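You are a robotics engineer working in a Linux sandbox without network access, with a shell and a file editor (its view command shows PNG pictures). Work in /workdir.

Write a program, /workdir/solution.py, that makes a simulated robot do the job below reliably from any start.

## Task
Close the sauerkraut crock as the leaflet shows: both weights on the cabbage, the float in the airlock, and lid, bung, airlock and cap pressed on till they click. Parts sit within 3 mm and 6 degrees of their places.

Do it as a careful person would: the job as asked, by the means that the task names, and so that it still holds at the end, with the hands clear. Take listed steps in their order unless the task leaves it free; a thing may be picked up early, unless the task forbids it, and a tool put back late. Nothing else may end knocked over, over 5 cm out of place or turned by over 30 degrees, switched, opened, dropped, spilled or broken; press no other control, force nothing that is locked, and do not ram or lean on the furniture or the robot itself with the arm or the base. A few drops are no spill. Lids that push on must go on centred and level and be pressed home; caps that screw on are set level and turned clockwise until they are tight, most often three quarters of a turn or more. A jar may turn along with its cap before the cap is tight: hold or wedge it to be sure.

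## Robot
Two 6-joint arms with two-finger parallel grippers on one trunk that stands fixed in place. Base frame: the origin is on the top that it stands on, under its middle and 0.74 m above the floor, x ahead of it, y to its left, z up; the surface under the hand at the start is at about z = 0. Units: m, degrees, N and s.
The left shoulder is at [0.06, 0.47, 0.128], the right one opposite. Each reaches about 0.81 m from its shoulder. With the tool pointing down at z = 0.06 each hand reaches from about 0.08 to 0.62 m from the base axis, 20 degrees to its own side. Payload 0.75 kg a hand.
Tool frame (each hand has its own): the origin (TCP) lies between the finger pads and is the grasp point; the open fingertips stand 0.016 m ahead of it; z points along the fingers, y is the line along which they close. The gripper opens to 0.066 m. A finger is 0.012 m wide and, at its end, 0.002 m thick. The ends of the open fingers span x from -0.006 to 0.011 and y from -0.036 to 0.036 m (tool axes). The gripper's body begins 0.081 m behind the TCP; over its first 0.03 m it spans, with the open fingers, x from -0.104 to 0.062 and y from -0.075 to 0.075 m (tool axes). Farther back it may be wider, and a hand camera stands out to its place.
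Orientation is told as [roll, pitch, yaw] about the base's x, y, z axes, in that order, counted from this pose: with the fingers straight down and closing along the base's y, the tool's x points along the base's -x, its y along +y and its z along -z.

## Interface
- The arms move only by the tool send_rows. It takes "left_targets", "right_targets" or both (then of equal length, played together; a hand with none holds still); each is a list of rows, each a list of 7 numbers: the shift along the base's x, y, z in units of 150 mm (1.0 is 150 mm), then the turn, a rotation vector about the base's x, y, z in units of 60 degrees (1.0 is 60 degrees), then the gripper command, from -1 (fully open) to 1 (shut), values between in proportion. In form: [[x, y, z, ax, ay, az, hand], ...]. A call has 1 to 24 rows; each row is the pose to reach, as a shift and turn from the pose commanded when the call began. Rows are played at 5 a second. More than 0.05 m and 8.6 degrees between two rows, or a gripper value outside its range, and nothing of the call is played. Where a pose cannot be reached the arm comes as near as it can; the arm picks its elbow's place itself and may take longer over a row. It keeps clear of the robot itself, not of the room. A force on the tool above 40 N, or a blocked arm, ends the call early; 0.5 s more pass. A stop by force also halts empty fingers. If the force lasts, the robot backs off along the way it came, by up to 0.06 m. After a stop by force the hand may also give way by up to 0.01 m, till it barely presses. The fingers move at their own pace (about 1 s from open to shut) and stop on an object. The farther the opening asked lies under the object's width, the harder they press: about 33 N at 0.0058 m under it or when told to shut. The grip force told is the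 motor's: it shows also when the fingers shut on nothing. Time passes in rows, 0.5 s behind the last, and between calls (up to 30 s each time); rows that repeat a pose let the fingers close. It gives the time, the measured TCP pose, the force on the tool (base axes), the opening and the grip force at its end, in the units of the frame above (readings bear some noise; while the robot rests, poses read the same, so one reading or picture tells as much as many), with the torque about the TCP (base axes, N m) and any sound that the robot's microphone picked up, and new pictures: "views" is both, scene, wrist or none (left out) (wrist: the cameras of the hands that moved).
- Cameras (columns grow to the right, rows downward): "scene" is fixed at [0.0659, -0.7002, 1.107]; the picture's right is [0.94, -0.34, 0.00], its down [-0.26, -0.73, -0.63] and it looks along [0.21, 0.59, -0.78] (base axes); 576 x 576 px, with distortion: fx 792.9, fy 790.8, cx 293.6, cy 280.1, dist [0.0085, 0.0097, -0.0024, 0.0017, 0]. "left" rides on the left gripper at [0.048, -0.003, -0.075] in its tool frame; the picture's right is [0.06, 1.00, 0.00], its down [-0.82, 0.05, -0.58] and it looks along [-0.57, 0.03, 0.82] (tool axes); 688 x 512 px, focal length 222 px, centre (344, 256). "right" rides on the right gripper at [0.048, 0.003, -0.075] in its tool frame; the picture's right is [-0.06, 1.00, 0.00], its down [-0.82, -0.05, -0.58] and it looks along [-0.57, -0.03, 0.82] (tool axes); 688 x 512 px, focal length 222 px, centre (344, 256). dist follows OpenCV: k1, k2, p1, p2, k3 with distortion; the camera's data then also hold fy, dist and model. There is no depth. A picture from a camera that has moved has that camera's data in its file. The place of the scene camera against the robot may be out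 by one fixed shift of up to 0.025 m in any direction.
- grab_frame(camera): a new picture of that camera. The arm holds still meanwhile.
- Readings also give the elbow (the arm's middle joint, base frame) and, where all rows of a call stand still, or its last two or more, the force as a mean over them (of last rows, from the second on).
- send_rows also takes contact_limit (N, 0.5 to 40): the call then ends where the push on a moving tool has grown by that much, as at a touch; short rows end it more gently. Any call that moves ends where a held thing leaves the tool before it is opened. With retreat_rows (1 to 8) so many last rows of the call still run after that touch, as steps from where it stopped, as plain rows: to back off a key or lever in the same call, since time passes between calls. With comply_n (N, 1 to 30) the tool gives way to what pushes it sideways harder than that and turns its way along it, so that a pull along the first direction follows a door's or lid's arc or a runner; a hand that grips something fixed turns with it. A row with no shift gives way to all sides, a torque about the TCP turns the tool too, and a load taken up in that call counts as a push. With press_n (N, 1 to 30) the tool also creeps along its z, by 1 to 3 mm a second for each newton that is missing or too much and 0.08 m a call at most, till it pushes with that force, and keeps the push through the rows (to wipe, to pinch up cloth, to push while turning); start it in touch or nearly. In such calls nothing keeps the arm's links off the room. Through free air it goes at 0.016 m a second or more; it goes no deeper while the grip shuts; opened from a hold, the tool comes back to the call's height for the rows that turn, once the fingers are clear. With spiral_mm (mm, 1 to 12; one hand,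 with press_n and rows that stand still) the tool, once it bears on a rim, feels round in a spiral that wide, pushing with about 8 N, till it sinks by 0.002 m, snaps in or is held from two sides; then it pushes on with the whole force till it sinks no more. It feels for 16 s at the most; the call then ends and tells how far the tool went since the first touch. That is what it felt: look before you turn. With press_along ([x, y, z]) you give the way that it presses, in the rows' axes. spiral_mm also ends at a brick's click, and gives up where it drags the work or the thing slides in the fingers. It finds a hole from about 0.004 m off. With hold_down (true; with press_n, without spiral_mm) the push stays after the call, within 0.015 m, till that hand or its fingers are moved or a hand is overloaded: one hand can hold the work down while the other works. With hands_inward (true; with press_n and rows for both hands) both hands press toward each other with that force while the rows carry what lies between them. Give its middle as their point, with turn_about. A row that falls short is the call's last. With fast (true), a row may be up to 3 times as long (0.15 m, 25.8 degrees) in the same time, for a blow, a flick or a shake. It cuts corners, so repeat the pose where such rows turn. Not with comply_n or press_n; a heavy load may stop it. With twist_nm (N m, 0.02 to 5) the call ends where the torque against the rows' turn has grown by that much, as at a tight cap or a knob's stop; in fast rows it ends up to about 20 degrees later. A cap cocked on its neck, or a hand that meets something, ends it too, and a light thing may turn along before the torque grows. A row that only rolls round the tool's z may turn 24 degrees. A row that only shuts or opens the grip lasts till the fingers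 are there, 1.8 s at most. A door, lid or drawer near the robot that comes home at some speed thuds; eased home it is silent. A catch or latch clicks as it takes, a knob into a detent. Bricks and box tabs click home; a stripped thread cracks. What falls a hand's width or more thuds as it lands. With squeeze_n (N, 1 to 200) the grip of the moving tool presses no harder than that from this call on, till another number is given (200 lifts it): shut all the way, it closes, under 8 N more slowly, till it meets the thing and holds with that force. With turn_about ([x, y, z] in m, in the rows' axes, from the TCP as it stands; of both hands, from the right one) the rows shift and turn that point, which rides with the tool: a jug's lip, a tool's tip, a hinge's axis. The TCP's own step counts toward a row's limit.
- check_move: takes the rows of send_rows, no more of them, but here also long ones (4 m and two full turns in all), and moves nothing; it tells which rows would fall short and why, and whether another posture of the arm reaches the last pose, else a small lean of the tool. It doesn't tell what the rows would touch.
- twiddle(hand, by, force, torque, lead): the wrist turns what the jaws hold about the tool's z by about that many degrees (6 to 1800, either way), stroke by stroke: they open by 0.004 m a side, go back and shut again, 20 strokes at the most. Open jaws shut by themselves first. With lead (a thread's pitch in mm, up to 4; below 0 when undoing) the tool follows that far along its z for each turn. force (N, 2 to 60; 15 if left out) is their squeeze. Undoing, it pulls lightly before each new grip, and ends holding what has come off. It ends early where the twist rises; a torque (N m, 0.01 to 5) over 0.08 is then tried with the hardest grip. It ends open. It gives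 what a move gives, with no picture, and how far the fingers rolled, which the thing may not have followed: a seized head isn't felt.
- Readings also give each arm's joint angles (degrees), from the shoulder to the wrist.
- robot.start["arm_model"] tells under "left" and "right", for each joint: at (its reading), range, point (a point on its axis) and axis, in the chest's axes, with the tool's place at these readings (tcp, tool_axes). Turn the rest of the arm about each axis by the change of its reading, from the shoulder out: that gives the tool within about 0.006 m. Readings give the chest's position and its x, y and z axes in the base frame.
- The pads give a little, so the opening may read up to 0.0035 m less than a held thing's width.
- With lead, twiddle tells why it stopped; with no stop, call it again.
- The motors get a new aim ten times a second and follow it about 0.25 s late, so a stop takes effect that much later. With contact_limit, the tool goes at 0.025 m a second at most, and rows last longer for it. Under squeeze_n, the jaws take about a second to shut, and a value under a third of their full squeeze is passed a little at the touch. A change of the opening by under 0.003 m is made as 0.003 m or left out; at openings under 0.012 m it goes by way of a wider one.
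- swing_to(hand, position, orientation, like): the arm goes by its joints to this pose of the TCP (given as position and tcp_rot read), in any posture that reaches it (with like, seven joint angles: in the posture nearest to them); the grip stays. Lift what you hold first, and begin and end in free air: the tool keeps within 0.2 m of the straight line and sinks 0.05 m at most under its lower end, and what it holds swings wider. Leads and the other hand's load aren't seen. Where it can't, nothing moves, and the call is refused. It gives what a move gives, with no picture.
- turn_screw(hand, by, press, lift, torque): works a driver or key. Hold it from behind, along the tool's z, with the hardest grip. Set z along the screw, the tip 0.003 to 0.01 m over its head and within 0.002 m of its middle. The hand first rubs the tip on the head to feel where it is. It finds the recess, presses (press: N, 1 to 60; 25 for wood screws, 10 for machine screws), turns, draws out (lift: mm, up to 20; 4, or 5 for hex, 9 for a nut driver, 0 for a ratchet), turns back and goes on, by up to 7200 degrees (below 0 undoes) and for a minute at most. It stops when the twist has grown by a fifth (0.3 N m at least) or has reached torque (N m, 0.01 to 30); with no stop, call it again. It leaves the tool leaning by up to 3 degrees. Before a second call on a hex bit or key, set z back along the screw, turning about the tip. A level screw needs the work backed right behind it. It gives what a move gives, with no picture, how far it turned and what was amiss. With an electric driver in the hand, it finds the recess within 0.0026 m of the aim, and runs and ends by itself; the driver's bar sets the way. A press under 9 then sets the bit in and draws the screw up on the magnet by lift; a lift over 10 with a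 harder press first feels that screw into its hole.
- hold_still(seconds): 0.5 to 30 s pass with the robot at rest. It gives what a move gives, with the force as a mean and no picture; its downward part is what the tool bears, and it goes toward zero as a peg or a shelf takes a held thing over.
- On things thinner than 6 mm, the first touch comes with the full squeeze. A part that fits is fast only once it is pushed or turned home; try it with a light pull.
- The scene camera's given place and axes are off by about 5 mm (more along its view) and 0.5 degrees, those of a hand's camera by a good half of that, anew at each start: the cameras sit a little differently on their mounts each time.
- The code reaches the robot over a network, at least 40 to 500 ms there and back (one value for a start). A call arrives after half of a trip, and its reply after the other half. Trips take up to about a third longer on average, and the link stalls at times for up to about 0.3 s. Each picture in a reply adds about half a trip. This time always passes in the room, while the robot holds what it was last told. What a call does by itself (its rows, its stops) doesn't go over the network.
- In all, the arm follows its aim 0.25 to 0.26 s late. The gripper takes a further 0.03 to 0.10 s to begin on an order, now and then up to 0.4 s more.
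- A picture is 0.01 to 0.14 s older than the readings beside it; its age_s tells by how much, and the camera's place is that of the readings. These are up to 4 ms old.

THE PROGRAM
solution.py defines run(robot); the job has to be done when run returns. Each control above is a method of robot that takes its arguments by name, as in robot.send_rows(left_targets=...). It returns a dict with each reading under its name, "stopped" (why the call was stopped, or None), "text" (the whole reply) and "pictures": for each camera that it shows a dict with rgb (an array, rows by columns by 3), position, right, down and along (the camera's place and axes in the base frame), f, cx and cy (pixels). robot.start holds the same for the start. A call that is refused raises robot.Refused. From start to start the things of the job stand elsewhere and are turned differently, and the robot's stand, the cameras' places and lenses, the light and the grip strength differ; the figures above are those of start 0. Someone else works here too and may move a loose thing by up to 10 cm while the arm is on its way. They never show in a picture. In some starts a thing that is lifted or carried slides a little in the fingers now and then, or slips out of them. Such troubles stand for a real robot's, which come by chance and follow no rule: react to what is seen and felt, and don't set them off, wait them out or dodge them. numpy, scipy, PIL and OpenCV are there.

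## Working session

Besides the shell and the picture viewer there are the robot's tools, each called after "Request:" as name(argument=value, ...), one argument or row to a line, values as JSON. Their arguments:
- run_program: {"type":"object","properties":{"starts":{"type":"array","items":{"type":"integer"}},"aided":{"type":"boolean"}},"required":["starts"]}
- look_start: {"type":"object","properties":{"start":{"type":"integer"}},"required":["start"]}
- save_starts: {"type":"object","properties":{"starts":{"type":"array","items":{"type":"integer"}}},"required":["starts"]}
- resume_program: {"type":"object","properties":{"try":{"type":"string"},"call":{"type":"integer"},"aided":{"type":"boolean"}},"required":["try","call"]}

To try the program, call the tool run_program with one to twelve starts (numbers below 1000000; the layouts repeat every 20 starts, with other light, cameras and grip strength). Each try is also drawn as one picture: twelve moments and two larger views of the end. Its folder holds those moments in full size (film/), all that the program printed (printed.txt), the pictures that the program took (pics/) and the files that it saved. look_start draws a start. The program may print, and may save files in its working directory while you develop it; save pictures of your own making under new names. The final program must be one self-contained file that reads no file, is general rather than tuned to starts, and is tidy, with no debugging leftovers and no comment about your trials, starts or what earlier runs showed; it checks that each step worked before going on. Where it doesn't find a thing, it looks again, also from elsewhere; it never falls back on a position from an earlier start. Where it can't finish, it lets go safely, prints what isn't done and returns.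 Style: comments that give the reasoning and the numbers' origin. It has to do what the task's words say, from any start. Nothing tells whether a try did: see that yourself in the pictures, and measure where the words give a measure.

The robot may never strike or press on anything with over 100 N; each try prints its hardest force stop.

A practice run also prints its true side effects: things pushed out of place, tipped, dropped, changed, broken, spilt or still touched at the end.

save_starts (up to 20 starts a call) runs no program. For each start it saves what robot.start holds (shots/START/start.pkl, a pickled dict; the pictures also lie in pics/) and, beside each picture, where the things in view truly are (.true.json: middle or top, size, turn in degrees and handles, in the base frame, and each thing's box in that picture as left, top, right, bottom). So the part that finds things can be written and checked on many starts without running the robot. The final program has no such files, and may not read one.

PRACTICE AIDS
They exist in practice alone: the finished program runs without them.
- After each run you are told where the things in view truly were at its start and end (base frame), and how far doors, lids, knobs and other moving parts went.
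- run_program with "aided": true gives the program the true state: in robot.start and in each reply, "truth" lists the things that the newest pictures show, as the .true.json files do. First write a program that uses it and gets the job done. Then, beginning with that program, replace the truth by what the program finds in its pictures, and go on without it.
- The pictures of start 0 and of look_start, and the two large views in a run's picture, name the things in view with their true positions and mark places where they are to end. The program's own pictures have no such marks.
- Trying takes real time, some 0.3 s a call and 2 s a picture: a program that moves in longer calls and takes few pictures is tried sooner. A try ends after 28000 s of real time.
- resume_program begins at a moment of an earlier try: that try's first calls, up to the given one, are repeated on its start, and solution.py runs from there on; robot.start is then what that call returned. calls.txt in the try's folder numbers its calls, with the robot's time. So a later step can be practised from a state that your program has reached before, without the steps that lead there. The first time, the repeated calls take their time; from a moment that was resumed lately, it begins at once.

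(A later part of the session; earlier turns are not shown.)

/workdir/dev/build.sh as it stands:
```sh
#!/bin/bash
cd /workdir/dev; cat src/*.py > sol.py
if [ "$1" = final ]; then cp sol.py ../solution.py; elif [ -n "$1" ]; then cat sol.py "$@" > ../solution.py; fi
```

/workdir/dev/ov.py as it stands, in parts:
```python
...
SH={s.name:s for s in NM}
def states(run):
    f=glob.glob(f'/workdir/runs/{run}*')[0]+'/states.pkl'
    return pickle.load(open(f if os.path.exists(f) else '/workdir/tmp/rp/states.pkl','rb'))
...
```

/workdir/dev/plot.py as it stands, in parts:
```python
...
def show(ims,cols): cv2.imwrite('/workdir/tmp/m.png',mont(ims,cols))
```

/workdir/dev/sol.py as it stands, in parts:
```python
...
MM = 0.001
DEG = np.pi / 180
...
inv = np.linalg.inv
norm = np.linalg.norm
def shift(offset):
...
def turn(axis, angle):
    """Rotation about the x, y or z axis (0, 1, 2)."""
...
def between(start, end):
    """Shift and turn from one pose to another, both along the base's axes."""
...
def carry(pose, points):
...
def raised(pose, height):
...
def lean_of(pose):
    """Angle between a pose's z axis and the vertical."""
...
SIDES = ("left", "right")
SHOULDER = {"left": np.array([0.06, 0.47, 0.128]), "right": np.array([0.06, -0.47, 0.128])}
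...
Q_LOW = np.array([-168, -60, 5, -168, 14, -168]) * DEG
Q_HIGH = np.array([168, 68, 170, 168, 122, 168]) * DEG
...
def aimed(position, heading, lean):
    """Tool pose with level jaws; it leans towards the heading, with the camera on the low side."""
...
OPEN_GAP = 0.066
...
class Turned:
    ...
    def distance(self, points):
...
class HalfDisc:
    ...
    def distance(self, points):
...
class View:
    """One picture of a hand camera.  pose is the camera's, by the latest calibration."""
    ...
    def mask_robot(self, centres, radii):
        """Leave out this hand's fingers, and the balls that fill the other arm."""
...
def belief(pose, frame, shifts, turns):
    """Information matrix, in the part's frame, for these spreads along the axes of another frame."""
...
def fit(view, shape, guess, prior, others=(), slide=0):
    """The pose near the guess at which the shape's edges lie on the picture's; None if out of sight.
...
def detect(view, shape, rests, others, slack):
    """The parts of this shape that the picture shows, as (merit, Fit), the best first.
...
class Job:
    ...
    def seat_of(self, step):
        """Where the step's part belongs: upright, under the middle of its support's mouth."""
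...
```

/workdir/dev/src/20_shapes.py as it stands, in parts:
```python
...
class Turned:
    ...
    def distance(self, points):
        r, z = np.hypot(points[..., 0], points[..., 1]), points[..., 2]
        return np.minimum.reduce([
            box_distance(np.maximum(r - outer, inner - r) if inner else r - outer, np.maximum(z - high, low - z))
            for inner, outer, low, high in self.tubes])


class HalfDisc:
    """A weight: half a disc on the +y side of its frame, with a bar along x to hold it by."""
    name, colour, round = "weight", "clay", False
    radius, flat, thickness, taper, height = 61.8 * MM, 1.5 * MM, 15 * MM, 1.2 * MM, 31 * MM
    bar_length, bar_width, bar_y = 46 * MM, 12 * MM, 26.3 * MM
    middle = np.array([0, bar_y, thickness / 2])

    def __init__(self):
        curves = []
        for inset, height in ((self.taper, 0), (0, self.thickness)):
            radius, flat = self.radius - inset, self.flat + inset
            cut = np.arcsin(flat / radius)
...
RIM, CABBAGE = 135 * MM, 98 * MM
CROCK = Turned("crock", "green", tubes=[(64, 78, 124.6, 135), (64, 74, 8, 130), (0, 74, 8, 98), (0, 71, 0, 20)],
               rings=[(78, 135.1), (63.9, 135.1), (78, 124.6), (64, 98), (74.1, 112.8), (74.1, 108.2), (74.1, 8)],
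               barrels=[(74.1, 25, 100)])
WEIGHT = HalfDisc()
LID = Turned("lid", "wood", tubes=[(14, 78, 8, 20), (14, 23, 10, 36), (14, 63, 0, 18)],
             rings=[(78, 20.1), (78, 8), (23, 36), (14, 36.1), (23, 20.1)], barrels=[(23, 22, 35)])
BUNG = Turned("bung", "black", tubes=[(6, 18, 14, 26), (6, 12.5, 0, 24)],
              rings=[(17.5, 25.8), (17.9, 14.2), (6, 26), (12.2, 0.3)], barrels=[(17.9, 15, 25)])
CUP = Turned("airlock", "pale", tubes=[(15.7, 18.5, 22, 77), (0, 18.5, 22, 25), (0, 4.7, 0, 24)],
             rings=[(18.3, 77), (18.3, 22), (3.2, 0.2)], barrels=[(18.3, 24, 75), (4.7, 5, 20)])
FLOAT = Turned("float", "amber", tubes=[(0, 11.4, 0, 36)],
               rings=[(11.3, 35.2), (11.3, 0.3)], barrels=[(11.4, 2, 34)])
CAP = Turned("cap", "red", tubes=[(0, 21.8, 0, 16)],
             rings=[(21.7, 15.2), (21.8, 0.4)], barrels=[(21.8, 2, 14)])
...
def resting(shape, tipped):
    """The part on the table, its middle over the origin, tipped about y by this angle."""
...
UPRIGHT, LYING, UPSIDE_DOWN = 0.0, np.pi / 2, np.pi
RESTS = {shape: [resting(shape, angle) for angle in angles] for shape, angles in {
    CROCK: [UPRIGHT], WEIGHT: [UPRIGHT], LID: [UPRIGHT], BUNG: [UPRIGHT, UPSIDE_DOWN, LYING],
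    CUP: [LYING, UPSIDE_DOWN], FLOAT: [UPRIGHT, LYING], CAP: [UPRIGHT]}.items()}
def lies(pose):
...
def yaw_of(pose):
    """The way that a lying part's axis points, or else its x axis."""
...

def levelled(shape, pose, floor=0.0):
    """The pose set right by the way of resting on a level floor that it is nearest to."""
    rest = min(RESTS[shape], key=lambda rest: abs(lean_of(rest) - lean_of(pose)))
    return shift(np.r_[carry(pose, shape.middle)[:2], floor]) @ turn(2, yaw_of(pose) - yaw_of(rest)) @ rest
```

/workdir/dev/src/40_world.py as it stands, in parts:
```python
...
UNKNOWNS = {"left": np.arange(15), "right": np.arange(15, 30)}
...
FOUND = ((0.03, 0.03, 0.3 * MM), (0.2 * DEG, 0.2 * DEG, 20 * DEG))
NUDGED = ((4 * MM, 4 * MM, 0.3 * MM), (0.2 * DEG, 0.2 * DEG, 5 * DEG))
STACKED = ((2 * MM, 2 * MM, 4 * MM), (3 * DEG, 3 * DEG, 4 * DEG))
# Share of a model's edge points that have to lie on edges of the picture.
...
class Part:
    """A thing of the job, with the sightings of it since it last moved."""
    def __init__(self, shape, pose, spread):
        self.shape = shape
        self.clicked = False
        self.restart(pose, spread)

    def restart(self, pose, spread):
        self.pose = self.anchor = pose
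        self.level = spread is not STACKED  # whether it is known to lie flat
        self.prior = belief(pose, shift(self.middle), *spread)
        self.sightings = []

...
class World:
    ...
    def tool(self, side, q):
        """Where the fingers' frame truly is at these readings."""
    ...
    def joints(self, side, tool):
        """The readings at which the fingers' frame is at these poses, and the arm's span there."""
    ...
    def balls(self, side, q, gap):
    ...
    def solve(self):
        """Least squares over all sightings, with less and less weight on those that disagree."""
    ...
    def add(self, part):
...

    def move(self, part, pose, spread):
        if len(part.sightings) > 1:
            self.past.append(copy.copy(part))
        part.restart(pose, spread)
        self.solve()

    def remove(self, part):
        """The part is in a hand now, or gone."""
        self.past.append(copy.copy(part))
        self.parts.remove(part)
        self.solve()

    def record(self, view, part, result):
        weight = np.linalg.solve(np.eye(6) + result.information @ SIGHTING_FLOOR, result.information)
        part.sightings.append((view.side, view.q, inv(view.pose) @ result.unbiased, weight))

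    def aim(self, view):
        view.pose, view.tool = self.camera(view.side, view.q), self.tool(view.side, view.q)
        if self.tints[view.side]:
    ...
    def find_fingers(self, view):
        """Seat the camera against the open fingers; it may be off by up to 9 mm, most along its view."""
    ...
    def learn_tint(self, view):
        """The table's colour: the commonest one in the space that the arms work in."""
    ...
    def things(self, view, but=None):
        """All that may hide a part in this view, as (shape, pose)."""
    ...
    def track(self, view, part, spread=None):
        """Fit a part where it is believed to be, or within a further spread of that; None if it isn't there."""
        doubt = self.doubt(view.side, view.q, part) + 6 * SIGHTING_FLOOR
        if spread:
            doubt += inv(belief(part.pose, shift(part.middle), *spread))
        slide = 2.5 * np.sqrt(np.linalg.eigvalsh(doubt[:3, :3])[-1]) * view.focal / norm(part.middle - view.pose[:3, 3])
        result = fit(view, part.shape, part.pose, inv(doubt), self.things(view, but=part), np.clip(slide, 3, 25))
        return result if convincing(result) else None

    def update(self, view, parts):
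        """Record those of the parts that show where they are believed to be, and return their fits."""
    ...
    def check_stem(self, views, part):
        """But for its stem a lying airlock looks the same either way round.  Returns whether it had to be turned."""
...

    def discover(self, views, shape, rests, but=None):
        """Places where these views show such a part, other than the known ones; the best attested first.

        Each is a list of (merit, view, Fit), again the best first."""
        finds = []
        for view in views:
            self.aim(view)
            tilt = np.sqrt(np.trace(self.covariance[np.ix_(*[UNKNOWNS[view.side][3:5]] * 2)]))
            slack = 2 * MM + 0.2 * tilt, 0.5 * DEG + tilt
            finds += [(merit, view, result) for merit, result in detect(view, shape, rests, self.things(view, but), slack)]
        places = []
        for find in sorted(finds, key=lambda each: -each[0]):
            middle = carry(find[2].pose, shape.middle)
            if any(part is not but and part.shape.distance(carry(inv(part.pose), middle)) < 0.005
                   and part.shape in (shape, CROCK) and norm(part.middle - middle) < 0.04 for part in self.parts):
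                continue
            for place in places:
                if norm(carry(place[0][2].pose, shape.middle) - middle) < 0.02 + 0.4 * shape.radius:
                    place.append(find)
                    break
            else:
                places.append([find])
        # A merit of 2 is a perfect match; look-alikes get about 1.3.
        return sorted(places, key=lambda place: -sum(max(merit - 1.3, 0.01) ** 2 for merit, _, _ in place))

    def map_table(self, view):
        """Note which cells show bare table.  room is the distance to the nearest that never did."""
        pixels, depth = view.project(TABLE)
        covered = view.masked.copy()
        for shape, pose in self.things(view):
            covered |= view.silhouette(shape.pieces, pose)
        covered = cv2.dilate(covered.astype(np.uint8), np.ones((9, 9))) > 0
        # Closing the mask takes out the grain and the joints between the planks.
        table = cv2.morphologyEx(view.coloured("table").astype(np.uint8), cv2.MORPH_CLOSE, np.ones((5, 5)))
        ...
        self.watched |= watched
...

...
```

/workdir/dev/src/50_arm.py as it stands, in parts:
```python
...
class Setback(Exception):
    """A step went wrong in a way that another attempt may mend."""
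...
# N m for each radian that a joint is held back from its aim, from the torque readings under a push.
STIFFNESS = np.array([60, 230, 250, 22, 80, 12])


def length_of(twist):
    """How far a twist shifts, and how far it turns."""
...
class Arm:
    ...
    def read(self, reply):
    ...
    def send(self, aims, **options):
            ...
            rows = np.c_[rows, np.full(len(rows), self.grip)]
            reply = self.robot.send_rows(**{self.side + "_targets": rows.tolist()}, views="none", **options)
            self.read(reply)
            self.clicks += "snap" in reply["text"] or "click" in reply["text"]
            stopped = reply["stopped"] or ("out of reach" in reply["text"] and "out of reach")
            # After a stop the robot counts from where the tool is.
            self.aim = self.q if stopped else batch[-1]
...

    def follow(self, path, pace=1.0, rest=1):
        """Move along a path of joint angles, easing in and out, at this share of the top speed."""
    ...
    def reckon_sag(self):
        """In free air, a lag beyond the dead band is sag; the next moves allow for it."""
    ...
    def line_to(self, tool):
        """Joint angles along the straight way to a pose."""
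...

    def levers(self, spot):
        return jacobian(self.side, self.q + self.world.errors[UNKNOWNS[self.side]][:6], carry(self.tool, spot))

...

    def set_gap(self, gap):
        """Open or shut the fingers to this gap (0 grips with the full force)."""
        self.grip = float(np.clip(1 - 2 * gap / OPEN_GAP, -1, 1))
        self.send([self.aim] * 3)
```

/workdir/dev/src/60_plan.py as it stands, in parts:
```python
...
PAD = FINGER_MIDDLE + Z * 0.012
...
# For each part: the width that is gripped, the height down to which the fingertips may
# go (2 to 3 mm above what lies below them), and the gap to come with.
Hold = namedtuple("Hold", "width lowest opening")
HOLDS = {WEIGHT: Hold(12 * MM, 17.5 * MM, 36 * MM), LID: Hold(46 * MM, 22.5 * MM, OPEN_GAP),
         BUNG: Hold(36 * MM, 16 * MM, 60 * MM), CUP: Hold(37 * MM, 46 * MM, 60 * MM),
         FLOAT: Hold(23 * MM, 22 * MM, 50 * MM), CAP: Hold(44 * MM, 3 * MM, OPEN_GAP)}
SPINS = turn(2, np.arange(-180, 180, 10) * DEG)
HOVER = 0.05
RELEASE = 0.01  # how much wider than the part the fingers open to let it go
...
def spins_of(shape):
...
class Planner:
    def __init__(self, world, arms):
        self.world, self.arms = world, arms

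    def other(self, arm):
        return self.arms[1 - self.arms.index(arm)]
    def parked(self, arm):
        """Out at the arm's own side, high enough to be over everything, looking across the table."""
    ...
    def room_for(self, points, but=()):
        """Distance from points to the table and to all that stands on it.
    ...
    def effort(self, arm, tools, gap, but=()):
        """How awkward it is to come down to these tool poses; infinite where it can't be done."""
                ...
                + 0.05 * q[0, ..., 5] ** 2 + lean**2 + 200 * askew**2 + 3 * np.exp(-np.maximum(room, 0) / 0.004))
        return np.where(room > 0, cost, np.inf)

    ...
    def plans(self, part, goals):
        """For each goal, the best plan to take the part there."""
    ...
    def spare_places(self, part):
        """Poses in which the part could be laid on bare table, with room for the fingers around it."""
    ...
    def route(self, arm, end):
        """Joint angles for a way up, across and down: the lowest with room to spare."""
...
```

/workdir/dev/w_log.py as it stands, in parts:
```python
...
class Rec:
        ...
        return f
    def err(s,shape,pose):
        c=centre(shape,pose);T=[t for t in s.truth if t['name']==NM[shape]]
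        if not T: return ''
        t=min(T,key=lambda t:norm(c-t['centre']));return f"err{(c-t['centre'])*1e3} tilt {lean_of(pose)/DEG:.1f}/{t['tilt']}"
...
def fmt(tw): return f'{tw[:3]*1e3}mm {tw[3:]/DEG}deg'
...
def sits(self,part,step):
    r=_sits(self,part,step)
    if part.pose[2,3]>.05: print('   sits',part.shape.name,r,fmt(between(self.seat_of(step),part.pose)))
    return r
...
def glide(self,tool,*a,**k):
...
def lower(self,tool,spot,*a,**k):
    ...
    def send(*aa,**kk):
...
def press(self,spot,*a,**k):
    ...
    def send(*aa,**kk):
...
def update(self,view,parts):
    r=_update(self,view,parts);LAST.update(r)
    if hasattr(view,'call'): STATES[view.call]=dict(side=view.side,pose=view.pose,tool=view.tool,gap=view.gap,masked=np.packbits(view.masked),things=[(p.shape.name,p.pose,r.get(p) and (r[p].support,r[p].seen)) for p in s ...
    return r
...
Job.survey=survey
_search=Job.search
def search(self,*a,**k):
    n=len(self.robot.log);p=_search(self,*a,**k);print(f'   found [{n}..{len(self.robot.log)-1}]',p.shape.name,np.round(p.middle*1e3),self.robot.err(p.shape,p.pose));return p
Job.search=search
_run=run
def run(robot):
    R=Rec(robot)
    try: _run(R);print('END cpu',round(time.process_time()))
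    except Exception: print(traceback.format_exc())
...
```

View /workdir/tmp/m.png

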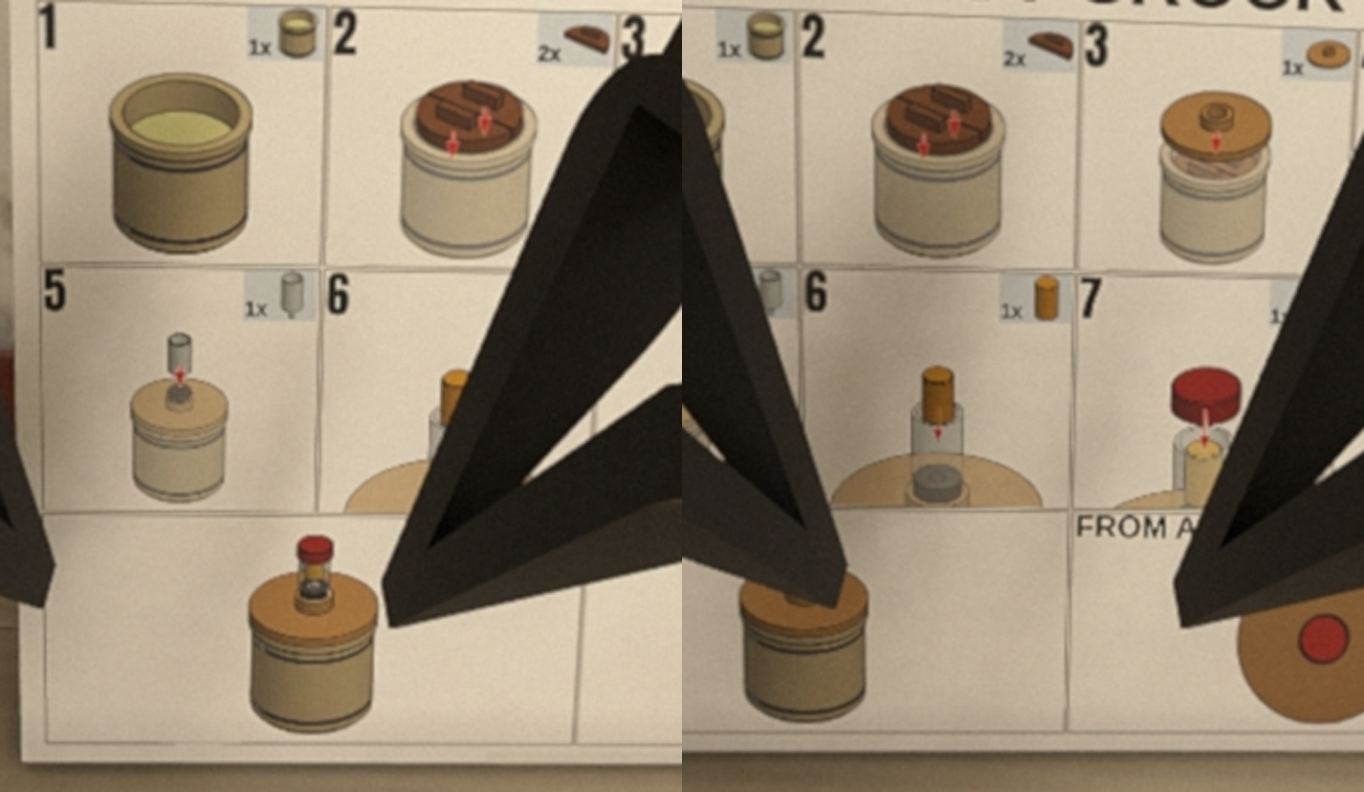

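```bash
cd /workdir/dev; cp -r src src_v1; python3 - <<'E'
import re
def sub(f,a,b,n=1):
    s=open(f).read();assert s.count(a)>=1,(f,a);open(f,'w').write(s.replace(a,b) if n==0 else s.replace(a,b,n))
f='src/20_shapes.py'
sub(f,'''            for inner, outer, low, high in self.tubes])

''','''            for inner, outer, low, high in self.tubes])

    def topped(self, other, height):
        """This shape with another one fast on its axis, at this height."""
        both = copy.copy(self)
        both.tubes = np.vstack([self.tubes, other.tubes + [0, 0, height, height]])
        both.barrels = np.vstack([self.barrels, other.barrels + [0, height, height]])
        both.rings = self.rings + [(points + Z * height, steps) for points, steps in other.rings]
        both.pieces = self.pieces + [piece + Z * height for piece in other.pieces]
        both.height = height + other.height
        both.middle = Z * both.height / 2
        return both

''')
sub(f,'''def levelled(shape, pose, floor=0.0):
    """The pose set right by the way of resting on a level floor that it is nearest to."""
    rest = min(RESTS[shape], key=lambda rest: abs(lean_of(rest) - lean_of(pose)))
    return shift(np.r_[carry(pose, shape.middle)[:2], floor]) @ turn(2, yaw_of(pose) - yaw_of(rest)) @ rest''',
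'''def levelled(shape, pose, rests):
    """The nearest of these ways of resting, slid and turned on its floor to where the pose is."""
    middle = carry(pose, shape.middle)
    rest = min(rests, key=lambda rest: abs(lean_of(rest) - lean_of(pose))
               + 10 * abs(carry(rest, shape.middle)[2] - middle[2]))
    return (shift(middle * [1, 1, 0]) @ turn(2, yaw_of(pose) - yaw_of(rest))
            @ shift(carry(rest, shape.middle) * [-1, -1, 0]) @ rest)''')
f='src/40_world.py'
sub(f,"STACKED = ((2 * MM, 2 * MM, 4 * MM), (3 * DEG, 3 * DEG, 4 * DEG))","ASKEW = ((4 * MM, 4 * MM, 6 * MM), (6 * DEG, 6 * DEG, 6 * DEG))")
sub(f,'''        self.shape = shape
        self.clicked = False
''','''        self.shape = shape
''')
sub(f,"spread is not STACKED","spread is not ASKEW")
sub(f,'''    def move(self, part, pose, spread):
        if len(part.sightings) > 1:
            self.past.append(copy.copy(part))
        part.restart(pose, spread)
        self.solve()

    def remove(self, part):
        """The part is in a hand now, or gone."""
        self.past.append(copy.copy(part))
        self.parts.remove(part)
        self.solve()
''','''    def remove(self, part):
        """The part is in a hand now, or gone."""
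        if len(part.sightings) > 1:
            self.past.append(copy.copy(part))
        self.parts.remove(part)
        self.solve()

    def move(self, part, pose, spread):
        self.remove(part)
        part.restart(pose, spread)
        self.add(part)
''')
sub(f,'''        result = fit(view, part.shape, part.pose, inv(doubt), self.things(view, but=part), np.clip(slide, 3, 25))
''','''        # The float shows through the airlock's wall.
        others = view.carried if part.shape is FLOAT and part.middle[2] > RIM else self.things(view, but=part)
        result = fit(view, part.shape, part.pose, inv(doubt), others, np.clip(slide, 3, 25))
''')
s=open(f).read();a=s.index("    def discover(");b=s.index("    def map_table(")
s=s[:a]+'''    def discover(self, views, shape, rests, askew=False):
        """Places where these views show such a part, other than the known ones; the best attested first.

        Each is a list of (merit, view, Fit), again the best first."""
        finds = []
        for view in views:
            self.aim(view)
            tilt = np.sqrt(np.trace(self.covariance[np.ix_(*[UNKNOWNS[view.side][3:5]] * 2)]))
            slack = (0.012, 12 * DEG) if askew else (2 * MM + 0.2 * tilt, 0.5 * DEG + tilt)
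            results = detect(view, shape, rests, self.things(view), slack)
            finds += [(merit, view, result) for merit, result in results]
        places = []
        for find in sorted(finds, key=lambda each: -each[0]):
            middle = carry(find[2].pose, shape.middle)
            if any(part.shape is shape and norm(part.middle - middle) < 0.025 for part in self.parts):
                continue
            for place in places:
                if norm(carry(place[0][2].pose, shape.middle) - middle) < 0.02 + 0.4 * shape.radius:
                    place.append(find)
                    break
            else:
                places.append([find])
        # A merit of 2 is a perfect match; look-alikes get about 1.3.
        return sorted(places, key=lambda place: -sum(max(merit - 1.3, 0.01) ** 2 for merit, _, _ in place))

'''+s[b:]
open(f,'w').write(s)
f='src/50_arm.py'
sub(f,'''            reply = self.robot.send_rows(**{self.side + "_targets": rows.tolist()}, views="none", **options)
''','''            try:
                reply = self.robot.send_rows(**{self.side + "_targets": rows.tolist()}, views="none", **options)
            except self.robot.Refused as refusal:
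                raise Setback(f"a move of the {self.side} arm was refused: {refusal}") from refusal
''')
sub(f,'''    def set_gap(self, gap):
        """Open or shut the fingers to this gap (0 grips with the full force)."""
        self.grip = float(np.clip(1 - 2 * gap / OPEN_GAP, -1, 1))
        self.send([self.aim] * 3)''','''    def set_gap(self, gap, squeeze=FULL_SQUEEZE):
        """Open or shut the fingers to this gap; at 0 they grip with the squeeze given."""
        self.grip = float(np.clip(1 - 2 * gap / OPEN_GAP, -1, 1))
        self.send([self.aim] * 5, squeeze_n=squeeze)''')
sub(f,'''STIFFNESS = np.array([60, 230, 250, 22, 80, 12])
''','''STIFFNESS = np.array([60, 230, 250, 22, 80, 12])
FULL_SQUEEZE = 200  # the interface's number for no limit
''')
f='src/60_plan.py'
sub(f,'''# go (2 to 3 mm above what lies below them), and the gap to come with.
Hold = namedtuple("Hold", "width lowest opening")
HOLDS = {WEIGHT: Hold(12 * MM, 17.5 * MM, 36 * MM), LID: Hold(46 * MM, 22.5 * MM, OPEN_GAP),
         BUNG: Hold(36 * MM, 16 * MM, 60 * MM), CUP: Hold(37 * MM, 46 * MM, 60 * MM),
         FLOAT: Hold(23 * MM, 22 * MM, 50 * MM), CAP: Hold(44 * MM, 3 * MM, OPEN_GAP)}''',
'''# go (2 to 3 mm above what lies below them), the gap to come with, and the squeeze in N.
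# The rubber and the thin plastic are held lightly, so that they keep their shape.
Hold = namedtuple("Hold", "width lowest opening squeeze")
HOLDS = {WEIGHT: Hold(12 * MM, 17.5 * MM, 36 * MM, FULL_SQUEEZE),
         LID: Hold(46 * MM, 22.5 * MM, OPEN_GAP, FULL_SQUEEZE),
         BUNG: Hold(36 * MM, 16 * MM, 60 * MM, 9), CUP: Hold(37 * MM, 46 * MM, 60 * MM, 14),
         FLOAT: Hold(23 * MM, 25 * MM, 50 * MM, 12), CAP: Hold(44 * MM, 3 * MM, OPEN_GAP, 14)}''')
sub(f,'''        self.world, self.arms = world, arms
''','''        self.world, self.arms = world, arms
        self.shunned = []  # tool poses at which something went wrong
''')
sub(f,'''        return np.where(room > 0, cost, np.inf)''','''        for tool in self.shunned:
            near = norm(tools[..., :3, 3] - tool[:3, 3], axis=-1) < 0.08
            cost = cost + 2 * near * np.exp(-norm(tools[..., :3, :3] - tool[:3, :3], axis=(-2, -1)) ** 2 / 0.4)
        return np.where(room > 0, cost, np.inf)''')
E
cat > src/70_job.py <<'E'


# ---------------------------------------------------------------------------
# The job.
# ---------------------------------------------------------------------------
# The leaflet's order.  For each part: the height of the mouth that it goes into, the heights of
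# its lower end when the fingers let go and when it is in place, and whether it has to click.
# The heights follow from the parts' sizes.  The fingers don't fit into the airlock, so they
# let the float go with their tips 2 mm over its rim.
Step = namedtuple("Step", "shape mouth release seat clicks")
STEPS = [Step(shape, mouth * MM, release * MM, seat * MM, clicks) for shape, mouth, release, seat, clicks in [
    (WEIGHT, 135, 98, 98, False), (WEIGHT, 135, 98, 98, False), (LID, 135, 127, 127, True),
    (BUNG, 163, 149, 149, True), (CUP, 175, 153, 153, True), (FLOAT, 230, 207, 178, False),
    (CAP, 230, 217, 217, True)]]
LID_STEP, LID_TOP = STEPS[2], 147 * MM
# Poses of the left hand for a look round, as (x, y, z, heading, lean); the right hand's
# are their mirror images.  They cover the table and turn every wrist joint.
SURVEY = [(0.25, 0.22, 0.28, -15, 12), (0.38, 0.2, 0.27, -125, 0), (0.22, 0.1, 0.28, 35, -10),
          (0.36, 0.22, 0.27, 110, 8), (0.34, 0.3, 0.28, -95, 20)]
# A plan that costs more than this has the arm at a limit or the hand close to something.
AWKWARD = 10
ATTEMPTS = 9


class Missing(Setback):
    """A part isn't where it was."""

    def __init__(self, part):
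        super().__init__(f"the {part.shape.name} isn't where it was")
        self.part = part


class Job:
    def __init__(self, robot):
        self.robot = robot
        self.world = World()
        self.arms = [Arm(robot, self.world, side) for side in SIDES]
        self.planner = Planner(self.world, self.arms)
        self.crock = None  # its shape grows by all that has clicked onto it
        self.fitted = []  # the parts of the steps that are done
        self.last_seen = {}  # where to begin looking for a shape that is missing

    # -- looking ------------------------------------------------------------

    def view_of(self, arm, picture):
        view = View(arm.side, picture, arm.gap)
        arm.q = view.q
        arm.offsets.append(between(arm.reading, view.read_tool))
        if self.world.seat_support[arm.side] < 0.95 and arm.grip == -1 and not arm.load:
            self.world.find_fingers(view)
        self.world.aim(view)
        other = self.planner.other(arm)
        view.mask_robot(*self.world.balls(other.side, other.q, other.gap))
        view.carried = [(each.load.shape, each.tool @ each.in_hand) for each in self.arms if each.load]
        return view

    def picture(self, arm):
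        return self.view_of(arm, self.robot.grab_frame(camera=arm.side)["pictures"][arm.side])

    def pictures_from(self, arm, poses):
        views = []
        for pose in poses:
            pose = raised(pose, 0.03 if arm.load else 0.0)
            while self.planner.room_for(pose[None, :3, 3])[0] < HOVER:
                pose = raised(pose, 0.01)
            self.go_to(arm, pose)
            views.append(self.picture(arm))
        return views

    def look_round(self, arm):
        """Pictures of the whole table; the arm ends parked."""
        out = np.sign(SHOULDER[arm.side][1])
        views = self.pictures_from(arm, [aimed([x, out * y, z], out * heading * DEG, lean * DEG)
                                         for x, y, z, heading, lean in SURVEY])
        self.park(arm)
        return views + [self.picture(arm)]

    def look_over(self, arm, place):
        """Pictures of a place and its surroundings, with the fingers hiding a different side in each."""
        way = (place - SHOULDER[arm.side])[:2]
        position = np.r_[SHOULDER[arm.side][:2] + way * np.clip(norm(way), 0.25, 0.44) / norm(way), 0.27]
        pose = aimed(position, np.arctan2(way[1], way[0]), np.clip(2 * (norm(way) - 0.4), 0, 0.5))
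        return self.pictures_from(arm, pose @ turn(2, np.array([-50, 50]) * DEG))

    def survey(self):
        """Find the parts, calibrate both arms on them and map the rest of the table."""
        world = self.world
        views = [self.view_of(arm, self.robot.start["pictures"][arm.side]) for arm in self.arms]
        for arm in self.arms:
            self.park(arm)
        for arm in self.arms:
            views += self.look_round(arm)
        for view in views:
            world.learn_tint(view)
        # The big parts come first: with the arms calibrated on them the small ones are told more surely.
        for shape in (CROCK, LID, WEIGHT, WEIGHT, CAP, BUNG, FLOAT, CUP):
            for place in world.discover(views, shape, RESTS[shape][:1])[:1]:
                part = world.add(Part(shape, levelled(shape, place[0][2].pose, RESTS[shape]), FOUND))
                for _, view, result in place if shape in (CROCK, LID) else place[:1]:
                    world.record(view, part, result)
                world.solve()
                if shape is CUP:
                    world.check_stem(views, part)
        # Now that all is known roughly, each sighting is made again from a close guess.
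        for view in views:
            world.aim(view)
            for part in world.parts:
                part.sightings = [sighting for sighting in part.sightings if sighting[1] is not view.q]
            world.update(view, world.parts)
        for view in views:
            world.aim(view)
            world.map_table(view)
        self.crock = next((part for part in world.parts if part.shape is CROCK), None)

    def search(self, shape, rests):
        """Find a part afresh: around where it was last seen, then all over the table.

        It may rest in one of the given ways or, after a fall, askew on something else."""
        world, views = self.world, []
        near = self.last_seen.get(shape, np.array([0.35, 0, 0]))
        arms = sorted(self.arms, key=lambda arm: norm(near - SHOULDER[arm.side]) + bool(arm.load))
        for thorough, arm in itertools.product((False, True), arms):
            views += self.look_round(arm) if thorough else self.look_over(arm, near)
            finds = [(place[0][0] - 0.1 * askew, askew, place[0][2].pose) for askew in (False, True)
                     for place in world.discover(views, shape, rests, askew)[:1]]
            merit, askew, pose = max(finds, key=lambda find: find[0], default=(0, False, None))
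            if merit > 1.5:
                part = world.add(Part(shape, pose, ASKEW) if askew else Part(shape, levelled(shape, pose, rests), FOUND))
                if shape is CUP and lies(part.pose):
                    world.check_stem(views, part)
                for view in views:
                    world.aim(view)
                    world.update(view, [part])
                return part
        raise Setback(f"the {shape.name} is nowhere to be seen")

    def find_crock(self):
        """Once the lid is on, the crock is known by that."""
        shape, height = (LID, LID_STEP.seat) if len(self.fitted) > 2 else (CROCK, 0.0)
        found = self.search(shape, [raised(RESTS[shape][0], height)])
        if self.crock:
            self.world.remove(found)
            self.relocate(self.crock, found.pose)
        else:
            self.crock = found
        self.last_seen.pop(shape, None)

    def relocate(self, part, pose):
        """Believe a part to be at a new pose.  What lies in the crock goes with it."""
        if not part.level:
            return self.world.move(part, pose, ASKEW)
        pose = levelled(part.shape, pose, [part.anchor])
        if part is self.crock:
            for inside in set(self.fitted) & set(self.world.parts):
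                self.relocate(inside, shift((pose - part.pose)[:3, 3]) @ inside.pose)
        self.world.move(part, pose, NUDGED)

    def refit_load(self, arm, view):
        """See how the part lies in the fingers now: it may have slid down or swung between the pads."""
        if arm.gap < HOLDS[arm.load.shape].width / 2:
            raise Setback(f"the {arm.load.shape.name} slipped out of the fingers")
        shape, held, pad = arm.load.shape, view.tool @ arm.in_hand, view.tool @ shift(PAD)
        best = fit(view, shape, held, belief(held, pad, 0.3 * MM, 0.15 * DEG), [], 3)
        merit = best.support + 0.05 if best else 0
        for sunk, swung in itertools.product((0, 3, 7, 12), (0, -8, 8)) if merit < 0.95 else []:
            guess = raised(pad @ turn(1, swung * DEG) @ inv(pad) @ held, -sunk * MM)
            prior = belief(guess, pad, np.array([2, 1, 2]) * MM, np.array([1, 3, 2]) * DEG)
            result = fit(view, shape, guess, prior, [], 12)
            if result and result.support - 0.003 * (sunk + abs(swung)) > merit:
                best, merit = result, result.support - 0.003 * (sunk + abs(swung))
        if merit < 0.45:
            raise Setback(f"the {shape.name} doesn't show in the fingers")
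        arm.in_hand = inv(view.tool) @ best.pose
        view.carried = [(shape, best.pose)]
        return best

    def look(self, arm, *wanted):
        """Take a picture and bring everything in it up to date.  The wanted parts have to show."""
        world, view = self.world, self.picture(arm)
        if arm.load:
            self.refit_load(arm, view)
        for part in wanted:
            here, nearby = world.track(view, part), world.track(view, part, NUDGED if part.level else ASKEW)
            if nearby and nearby.support > (here.support + 0.08 if here else 0):
                self.relocate(part, nearby.pose)
        results = world.update(view, world.parts)
        for part in wanted:
            if not results[part]:
                raise Missing(part)
        return view

    # -- moving -------------------------------------------------------------

    def travel(self, arm, q):
        arm.follow(self.planner.route(arm, q), pace=0.8 if arm.load else 1.0, rest=2)
        arm.reckon_sag()

    def go_to(self, arm, tool):
        self.park(self.planner.other(arm))
        self.travel(arm, np.clip(self.world.joints(arm.side, tool)[0], Q_LOW, Q_HIGH))

    def away(self, arm):
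        return abs(arm.q - self.planner.parked(arm)).max() > 6 * DEG

    def park(self, arm):
        if self.away(arm):
            self.travel(arm, self.planner.parked(arm))

    # -- handling -----------------------------------------------------------

    def take(self, plan):
        arm, part, hold = plan.arm, plan.part, HOLDS[plan.part.shape]
        arm.set_gap(hold.opening)
        self.go_to(arm, raised(part.pose @ plan.grasp, HOVER))
        view = self.look(arm, part)
        if part.shape is CUP and lies(part.pose) and self.world.check_stem([view], part):
            raise Setback("the airlock lies the other way round")
        arm.glide(raised(part.pose @ plan.grasp, HOVER / 2))
        self.look(arm, part)
        if arm.lower(part.pose @ plan.grasp, PAD, step=9 * MM) > 3 * MM:
            raise Setback(f"the fingers met something beside the {part.shape.name}")
        arm.set_gap(0, hold.squeeze)
        if not 0.65 * hold.width < arm.gap < hold.width + 5 * MM:
            raise Missing(part)
        # The pads draw the part to their middle, but it still stands on its floor.
        view = self.picture(arm)
        drawn = self.world.track(view, part, NUDGED if part.level else ASKEW)
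        arm.load, arm.in_hand = part, inv(view.tool) @ (drawn.pose if drawn else part.pose)
        self.world.remove(part)
        arm.rise(HOVER)

    def best_goal(self, arm, goals):
        """Of these poses for the load, and their turns about its axis, the one that the arm reaches best."""
        goals = (np.asarray(goals)[:, None] @ spins_of(arm.load.shape)).reshape(-1, 4, 4)
        costs = self.planner.effort(arm, goals @ inv(arm.in_hand), arm.gap + RELEASE)
        return goals[costs.argmin()] if np.isfinite(costs.min()) else None

    def let_go(self, arm):
        """Open the fingers a little, rise clear of the part, and open them wide."""
        part, arm.load = arm.load, None
        arm.set_gap(min(HOLDS[part.shape].width + RELEASE, OPEN_GAP))
        arm.rise(0.045)
        arm.set_gap(OPEN_GAP)

    def leave(self, arm, pose, spread):
        """Let the load go, and see that it has come to rest at about this pose."""
        part = arm.load
        part.restart(pose, spread)
        self.world.add(part)
        self.let_go(arm)
        self.look(arm, part)

    def set_aside(self, arm, places):
        shape, goal = arm.load.shape, self.best_goal(arm, places)
        if goal is None:
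            raise Setback(f"there is no place to lay the {shape.name} down")
        self.go_to(arm, raised(goal, 0.03) @ inv(arm.in_hand))
        self.look(arm)
        arm.lower(goal @ inv(arm.in_hand), carry(arm.in_hand, shape.middle), within=3 * MM, step=8 * MM)
        self.leave(arm, levelled(shape, arm.tool @ arm.in_hand, RESTS[shape]), NUDGED)

    # -- the leaflet's steps --------------------------------------------------

    def on_axis(self, height):
        return shift(carry(self.crock.pose, Z * height))

    def goals_for(self, step):
        """The poses in which to let the part go.  The first weight may be turned any way; the second faces it."""
        if step.shape is not WEIGHT:
            return [self.on_axis(step.release)]
        if self.fitted:
            return [self.on_axis(step.release) @ turn(2, yaw_of(self.fitted[0].pose) + np.pi)]
        return self.on_axis(step.release) @ SPINS

    def loose(self, shape):
        return [part for part in self.world.parts if part.shape is shape and part not in self.fitted]

    def sits(self, part, step):
        """Whether a part lies in its place: within the task's 3 mm and 6 degrees, less a margin."""
        facing = step.shape is WEIGHT and self.fitted and part is not self.fitted[0]
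        yaw = yaw_of(self.fitted[0].pose) + np.pi if facing else yaw_of(part.pose)
        miss = between(part.pose @ shift(part.shape.middle),
                       self.on_axis(step.seat) @ turn(2, yaw) @ shift(part.shape.middle))
        return (length_of(miss) < [2.6 * MM, 5 * DEG]).all()

    def plan_for(self, step):
        goals, parts = self.goals_for(step), self.loose(step.shape)
        # One that lies amiss in the crock is in the way of the other.
        parts = [part for part in parts if part.middle[2] > CABBAGE][:1] or parts
        options = [self.planner.plans(part, goals) for part in parts]
        if len(options) == 2:
            # The turn of the first weight has to suit the second too.
            costs = np.minimum([[plan.cost for plan in plans] for plans in options], 2 * AWKWARD)
            totals = 1.01 * costs + np.roll(costs[::-1], len(goals) // 2, axis=1)
            return sum(options, [])[totals.argmin()]
        return min(options[0], key=lambda plan: plan.cost)

    def insert(self, arm, step, yaw):
        """Bring the load over its seat, lower it in and, if it is a push fit, press it home."""
        part, clicks = arm.load, arm.clicks

        def over(height, inset=0.0):
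            return self.on_axis(height) @ turn(2, yaw) @ shift(-Y * inset) @ inv(arm.in_hand)

        # A weight passes the rim a little towards the crock's middle, where it has room to spare.
        inset = 2 * MM if step.shape is WEIGHT else 0
        wanted = [self.crock]
        if step.shape is LID:
            # The lid hides the crock once it is over it, so the last look at the crock is from beside it.
            hover = over(step.mouth + 0.04)
            self.go_to(arm, shift(0.16 * hover[:3, 1] * np.sign(hover[:3, 1] @ (arm.tool - hover)[:3, 3])) @ hover)
            self.look(arm, wanted.pop())
        self.go_to(arm, over(step.mouth + 0.03, inset))
        self.look(arm, *wanted)
        arm.lower(over(step.mouth + 6 * MM, inset), arm.in_hand[:3, 3], step=9 * MM)
        self.look(arm, *wanted)
        if step.shape is WEIGHT:
            arm.lower(over(step.mouth - 0.012, inset), arm.in_hand[:3, 3])
        short = arm.lower(over(step.release), arm.in_hand[:3, 3])
        if step.release + short > step.mouth - 3 * MM or (short > 3 * MM and not step.clicks):
            raise Setback(f"the {step.shape.name} caught on an edge")
        if step.clicks and arm.clicks == clicks:
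            arm.set_gap(0)
            arm.press(PAD, short + 8 * MM)
        if step.clicks and arm.clicks > clicks:
            self.fasten(part, step)
            self.let_go(arm)
            self.look(arm, self.crock)
        else:
            self.leave(arm, self.on_axis(step.seat) @ turn(2, yaw), ASKEW if step.clicks else NUDGED)
            if step.clicks:
                raise Setback(f"the {step.shape.name} didn't click")

    def fasten(self, part, step):
        """A part that has clicked is one with the crock from now on, and what it covers can be forgotten."""
        self.world.remove(self.crock)
        for covered in set(self.fitted) & set(self.world.parts):
            self.world.remove(covered)
        self.crock.shape = self.crock.shape.topped(part.shape, step.seat)
        self.crock.restart(levelled(self.crock.shape, self.crock.pose, [np.eye(4)]), NUDGED)
        self.world.add(self.crock)
        self.fitted.append(part)

    def attempt(self, step):
        """One go at a step, from whatever state things are in."""
        if not self.crock or CROCK in self.last_seen or (LID in self.last_seen and len(self.fitted) > 2):
            self.find_crock()
        arm = next((arm for arm in self.arms if arm.load), None)
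        if arm:
            goals = self.goals_for(step)
        else:
            while len(self.loose(step.shape)) < STEPS[len(self.fitted):].count(step):
                floor = step.seat if step.shape in (WEIGHT, LID) else LID_TOP
                rests = RESTS[step.shape] + [raised(rest, floor) for rest in RESTS[step.shape]]
                self.search(step.shape, rests + [raised(resting(step.shape, UPRIGHT), step.seat)])
            for part in self.loose(step.shape):
                if not step.clicks and self.sits(part, step):
                    return self.fitted.append(part)
            plan = self.plan_for(step)
            relay = self.planner.relay(plan.part, self.goals_for(step)) if plan.cost > AWKWARD else plan
            if not np.isfinite(min(plan.cost, relay.cost)):
                raise Setback(f"neither hand can take the {step.shape.name} to its place")
            if relay.cost < plan.cost:
                self.take(relay)
                self.look(relay.arm)
                return self.set_aside(relay.arm, [relay.goal])
            self.take(plan)
            arm, goals = plan.arm, [plan.goal] if step.shape is WEIGHT and not self.fitted else self.goals_for(step)
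        self.look(arm)
        goal = self.best_goal(arm, goals)
        if goal is None:
            return self.set_aside(arm, self.planner.spare_places(arm.load))
        self.insert(arm, step, yaw_of(goal))

    def recover(self, setback):
        """Note what is missing, and get the hands clear of what went wrong."""
        if isinstance(setback, Missing):
            part = setback.part
            if part is self.crock:
                self.last_seen[LID if len(self.fitted) > 2 else CROCK] = part.middle
            else:
                self.last_seen[part.shape] = part.middle
                self.world.remove(part)
        for arm in filter(self.away, self.arms):
            self.planner.shunned.append(arm.tool)
            arm.send([arm.aim] * 3)
            if arm.load and arm.gap < HOLDS[arm.load.shape].width / 2:
                self.last_seen[arm.load.shape], arm.load = arm.tool[:3, 3], None
            if not arm.load and arm.grip == 1:
                arm.set_gap(arm.gap + RELEASE)
            arm.reckon_sag()
            arm.rise(0.04)
            if not arm.load:
                arm.set_gap(OPEN_GAP)

    def work(self):
        self.survey()
        setback, attempts = None, [0] * len(STEPS)
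        while len(self.fitted) < len(STEPS) and attempts[len(self.fitted)] < ATTEMPTS:
            attempts[len(self.fitted)] += 1
            try:
                if setback:
                    self.recover(setback)
                setback = None
                self.attempt(STEPS[len(self.fitted)])
            except Setback as error:
                print(error)
                setback = error
        for arm in self.arms:
            self.park(arm)


def run(robot):
    Job(robot).work()
E
python3 - <<'E'
f='/workdir/dev/src/50_arm.py';s=open(f).read()
s=s.replace('''    def levers(self, spot):''','''    def rise(self, height):
        self.follow(self.line_to(raised(self.tool, height)), pace=0.3)
        self.reckon_sag()

    def levers(self, spot):''')
open(f,'w').write(s)
f='/workdir/dev/w_log.py';s=open(f).read()
s=s.replace("""    def err(s,shape,pose):
""","""    def err(s,shape,pose):
        if shape.name=='crock': shape=CROCK
""")
s=s.replace("fmt(between(self.seat_of(step),part.pose)))","fmt(between(self.on_axis(step.seat),part.pose)))")
s=s.replace("_search=Job.search","""_relocate=Job.relocate
def relocate(self,part,pose):
    print('   relocate',part.shape.name,fmt(between(part.pose,pose)));_relocate(self,part,pose)
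Job.relocate=relocate
_search=Job.search""")
s=s.replace("p.shape.name,np.round(p.middle*1e3),self.robot.err(p.shape,p.pose));return p","p.shape.name,'level' if p.level else 'askew',np.round(p.middle*1e3),self.robot.err(p.shape,p.pose));return p")
s=s.replace("things=[(p.shape.name,p.pose,","things=[(p.shape.name+(str(round(p.shape.height*1e3)) if p.shape.name=='crock' else ''),p.pose,")
s=s.replace("""    try: _run(R);print('END cpu',round(time.process_time()))""","""    try:
        _run(R);print('END cpu',round(time.process_time()),'t',R.last['time_s'],'calls',len(R.log))""")
open(f,'w').write(s)
f='/workdir/dev/ov.py';s=open(f).read()
s=s.replace("def states(run):","""_s=CROCK;SH['crock135']=CROCK
for _t in STEPS:
    if _t.clicks: _s=_s.topped(_t.shape,_t.seat);SH['crock%d'%round(_s.height*1e3)]=_s
def states(run):""")
open(f,'w').write(s)
E
./build.sh w_log.py; python3 -c "import sol"; cat replay.py
```

```text
# replays a logged run through the current ../solution.py (open loop)
import sys,os,glob,eng
sys.path.insert(0,'/workdir');import solution
run=glob.glob(f'/workdir/runs/{sys.argv[1]}*')[0];L=eng.loadlog(sys.argv[1])
class Fake:
    class Refused(Exception): pass
    def __init__(s): s.start=L[0][2];s.i=0
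    def __getattr__(s,name):
        def f(**kw):
            s.i+=1;assert L[s.i][0]==name,(s.i,name,L[s.i][0]);return L[s.i][2]
        return f
os.makedirs('/workdir/tmp/rp',exist_ok=True);os.chdir('/workdir/tmp/rp');solution.run(Fake())
```

```bash
cd /workdir/dev; cat > ed.py <<'E'
def sub(f,a,b):
    f='/workdir/dev/'+f;s=open(f).read();assert s.count(a)==1,(f,a,s.count(a));open(f,'w').write(s.replace(a,b))
def between(f,a,b,new):
    f='/workdir/dev/'+f;s=open(f).read();i=s.index(a);j=s.index(b,i);open(f,'w').write(s[:i]+new+s[j:])
E
python3 - <<'E'
from ed import *
f='src/70_job.py'
between(f,"    def find_crock(self):","    def relocate(",'''    def find_crock(self):
        """Once the lid is on, the crock is known by that."""
        shape, height = (LID, LID_STEP.seat) if len(self.fitted) > 2 else (CROCK, 0.0)
        found = self.search(shape, [raised(RESTS[shape][0], height)], self.crock.middle)
        self.world.remove(found)
        self.relocate(self.world.add(self.crock), found.pose)

''')
sub(f,"def search(self, shape, rests):","def search(self, shape, rests, near):")
sub(f,"        near = self.last_seen.get(shape, np.array([0.35, 0, 0]))\n","")
sub(f,"        self.crock = None  # its shape grows by all that has clicked onto it\n","        self.crock = Part(CROCK, shift(0.35 * X), FOUND)  # its shape grows by all that has clicked onto it\n")
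sub(f,"if part.shape is CROCK), None)","if part.shape is CROCK), self.crock)")
sub(f,"if not self.crock or CROCK in self.last_seen or (LID in self.last_seen and len(self.fitted) > 2):","if self.crock not in self.world.parts:")
sub(f,"""                self.search(step.shape, rests + [raised(resting(step.shape, UPRIGHT), step.seat)])
""","""                rests.append(raised(resting(step.shape, UPRIGHT), step.seat))
                self.search(step.shape, rests, self.last_seen.get(step.shape, self.crock.middle))
""")
between(f,"            part = setback.part\n","        for arm in filter(",'''            self.last_seen[setback.part.shape] = setback.part.middle
            self.world.remove(setback.part)
''')
sub(f,"/ norm(way), 0.27]","/ norm(way), 0.28]")
f='src/40_world.py'
sub(f,'''            if any(part.shape is shape and norm(part.middle - middle) < 0.025 for part in self.parts):
''','''            if any(part.shape.distance(carry(inv(part.pose), middle)) < -3 * MM
                   or (part.shape is shape and norm(part.middle - middle) < 0.025) for part in self.parts):
''')
E
./build.sh w_log.py; python3 -c "import sol"
```

```text
(no output)
```

Request:
run_program(
  starts=[4],
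  aided=true,
)

```text
start 4: the program ran to its end; ended at 1224 s after 554 calls; force stops 0; side effects: none; picture: runs/015_start4/film.png
truly, at the start (base frame, m): sauerkraut crock middle [0.33, 0.027, 0.068], turned 93.0 degrees; crock weight middle [0.255, 0.352, 0.016], turned -55.0 degrees; crock weight middle [0.343, 0.228, 0.016], turned -10.0 degrees; airlock float middle [0.476, 0.177, 0.018], turned 129.0 degrees; crock lid middle [0.236, -0.205, 0.018], turned -124.0 degrees; rubber bung middle [0.174, -0.002, 0.013], turned 107.0 degrees; airlock cup middle [0.434, -0.35, 0.019], turned -71.0 degrees; airlock cap middle [0.481, 0.024, 0.008], turned 81.0 degrees; leaflet middle [0.635, 0.276, 0.133], turned -91.0 degrees; mason jar middle [0.65, -0.34, 0.063], turned -99.0 degrees
truly, at the end (base frame, m): sauerkraut crock middle [0.33, 0.027, 0.068], turned 93.0 degrees; airlock float middle [0.329, 0.027, 0.207], turned 112.0 degrees; crock lid middle [0.33, 0.027, 0.145], turned -125.0 degrees; rubber bung middle [0.33, 0.027, 0.162], turned 98.0 degrees; airlock cup middle [0.33, 0.027, 0.192], turned -119.0 degrees; airlock cap middle [0.481, 0.024, 0.008], turned 81.0 degrees; canning jar middle [0.65, -0.57, 0.083], turned -77.0 degrees; mason jar middle [0.662, -0.45, 0.063], turned -88.0 degrees; leaflet middle [0.635, 0.276, 0.133], turned -91.0 degrees; mason jar middle [0.65, -0.34, 0.063], turned -99.0 degrees
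0.1  0.1]mm [-0.1 -0.  -0. ]deg
   lower 1.6 from [-0.1 -0.1 27.2] via [-0.3  1.  24.1] [ 0.1 -0.4 19.5] [-0.3 -0.4 13.7] [-0.3  0.3 10.7] [ 0.2 -0.3  4.1] [0.3 0.3 1.6] ang [-1.5 -0.3 -0.1] F[-0.5 -1.4  6. ]
     press [-0.1  0.  -0.2]mm [ 0.1 -0.  -0.1]deg F[ 1.  -0.3 10.4] gap 35.9
     press [ 0.1 -0.1 -0.6]mm [ 0.2  0.1 -0.2]deg F[ 0.6 -0.1 13.5] gap 35.9
     press [ 0.  -0.1 -0.8]mm [ 0.2  0.1 -0.2]deg F[-0.2  0.4 16.2] gap 35.9
  [232] send_rows: None ['heard: snap']
     press [-0.5 -0.4 -1.5]mm [ 0.   0.3 -0.2]deg F[-2.5 -6.8 24.4] gap 36.1
     press [-0.3 -0.9 -1.4]mm [ 0.   0.3 -0.2]deg F[-1.8 -4.8  5.3] gap 35.9
[237] t424 look r gap 66.0 | crock err[-0.  -2.4 -0.2] tilt 0.1/0 sup 0.86
== take float left 2.8 lean 23 at [477. 174.  18.] to [330.  25. 207.]
[241] t437 look l gap 49.9 | float err[ 1.  -2.7 -0. ] tilt 0.4/0 sup 0.99
[243] t439 look l gap 49.9 | float err[ 1.  -2.7 -0. ] tilt 0.4/0 sup 1.0
   lower -1.0 from [-3.6  0.8 18.2] via [-2.8  1.5 17.3] [-0.2  0.3 17.6] [ 0.8  0.3 10.5] [ 0.1 -0.8  1.6] [-0.3  0.3 -1. ] ang [-0.1 -0.4 -0.2] F[ 2.5 -0.7  1.9]
[252] t452 look l gap 22.3 | held float err[ 1.4 -3.1 -0.6] tilt 1.1/1 sup 0.95 slid [ 0.6 -0.4 -0.4]mm [-0.2 -0.2  0. ]deg
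[254] t457 look l gap 22.3 | crock err[-0.1 -2.  -0.3] tilt 0.1/0 sup 0.96 | held float err[ 0.9 -2.3 -0.9] tilt 0.7/1 sup 0.97 slid [ 0.2 -0.2 -0.3]mm [-0.  -0.1 -0. ]deg
   lower -0.4 from [ 5.3 -2.5 28. ] via [ 1.7 -3.3 27.5] [ 1.  -2.  26.6] [ 0.3 -1.1  9.1] [ 0.1 -0.5 -0.4] ang [ 1.8  0.9 -0.2] F[  7.4 -10.    5.2]
[259] t463 look l gap 22.3 | crock err[ 0.  -2.  -0.3] tilt 0.0/0 sup 0.97 | held float err[ 0.1 -3.  -0.3] tilt 2.0/2 sup 0.95 slid [ 0.  -0.1 -0. ]mm [-0. -0. -0.]deg
   lower 0.5 from [-0.1 -0.5 28.5] via [-0.3 -0.1 22.8] [ 0.1  0.3 16.9] [ 0.4  0.6 11.2] [-1.2 -0.1  5.3] [-0.7 -0.   0.5] ang [ 1.6  0.9 -0.1] F[ 5.1 -7.7  4.2]
[268] t476 look l gap 66.0 | float err[  2.7  -5.  -10.6] tilt 0.1/0 sup 0.63
   sits float False [ 1.8 -3.4  0.2]mm [  0.1  -0.  -20. ]deg
== take float left 4.6 lean 30 at [332.  22. 196.] to [330.  25. 207.]
   relocate float [-2.3  2.2  9.3]mm [ 0.6 -0.5 -0. ]deg
[271] t481 look l gap 49.9 | float err[  0.2  -3.1 -10.8] tilt 0.0/0 sup None
the float isn't where it was
the float is nowhere to be seen
the float is nowhere to be seen
the float is nowhere to be seen
the float is nowhere to be seen
the float is nowhere to be seen
the float is nowhere to be seen
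the float is nowhere to be seen
END cpu 36 t 1223.8 calls 555
```

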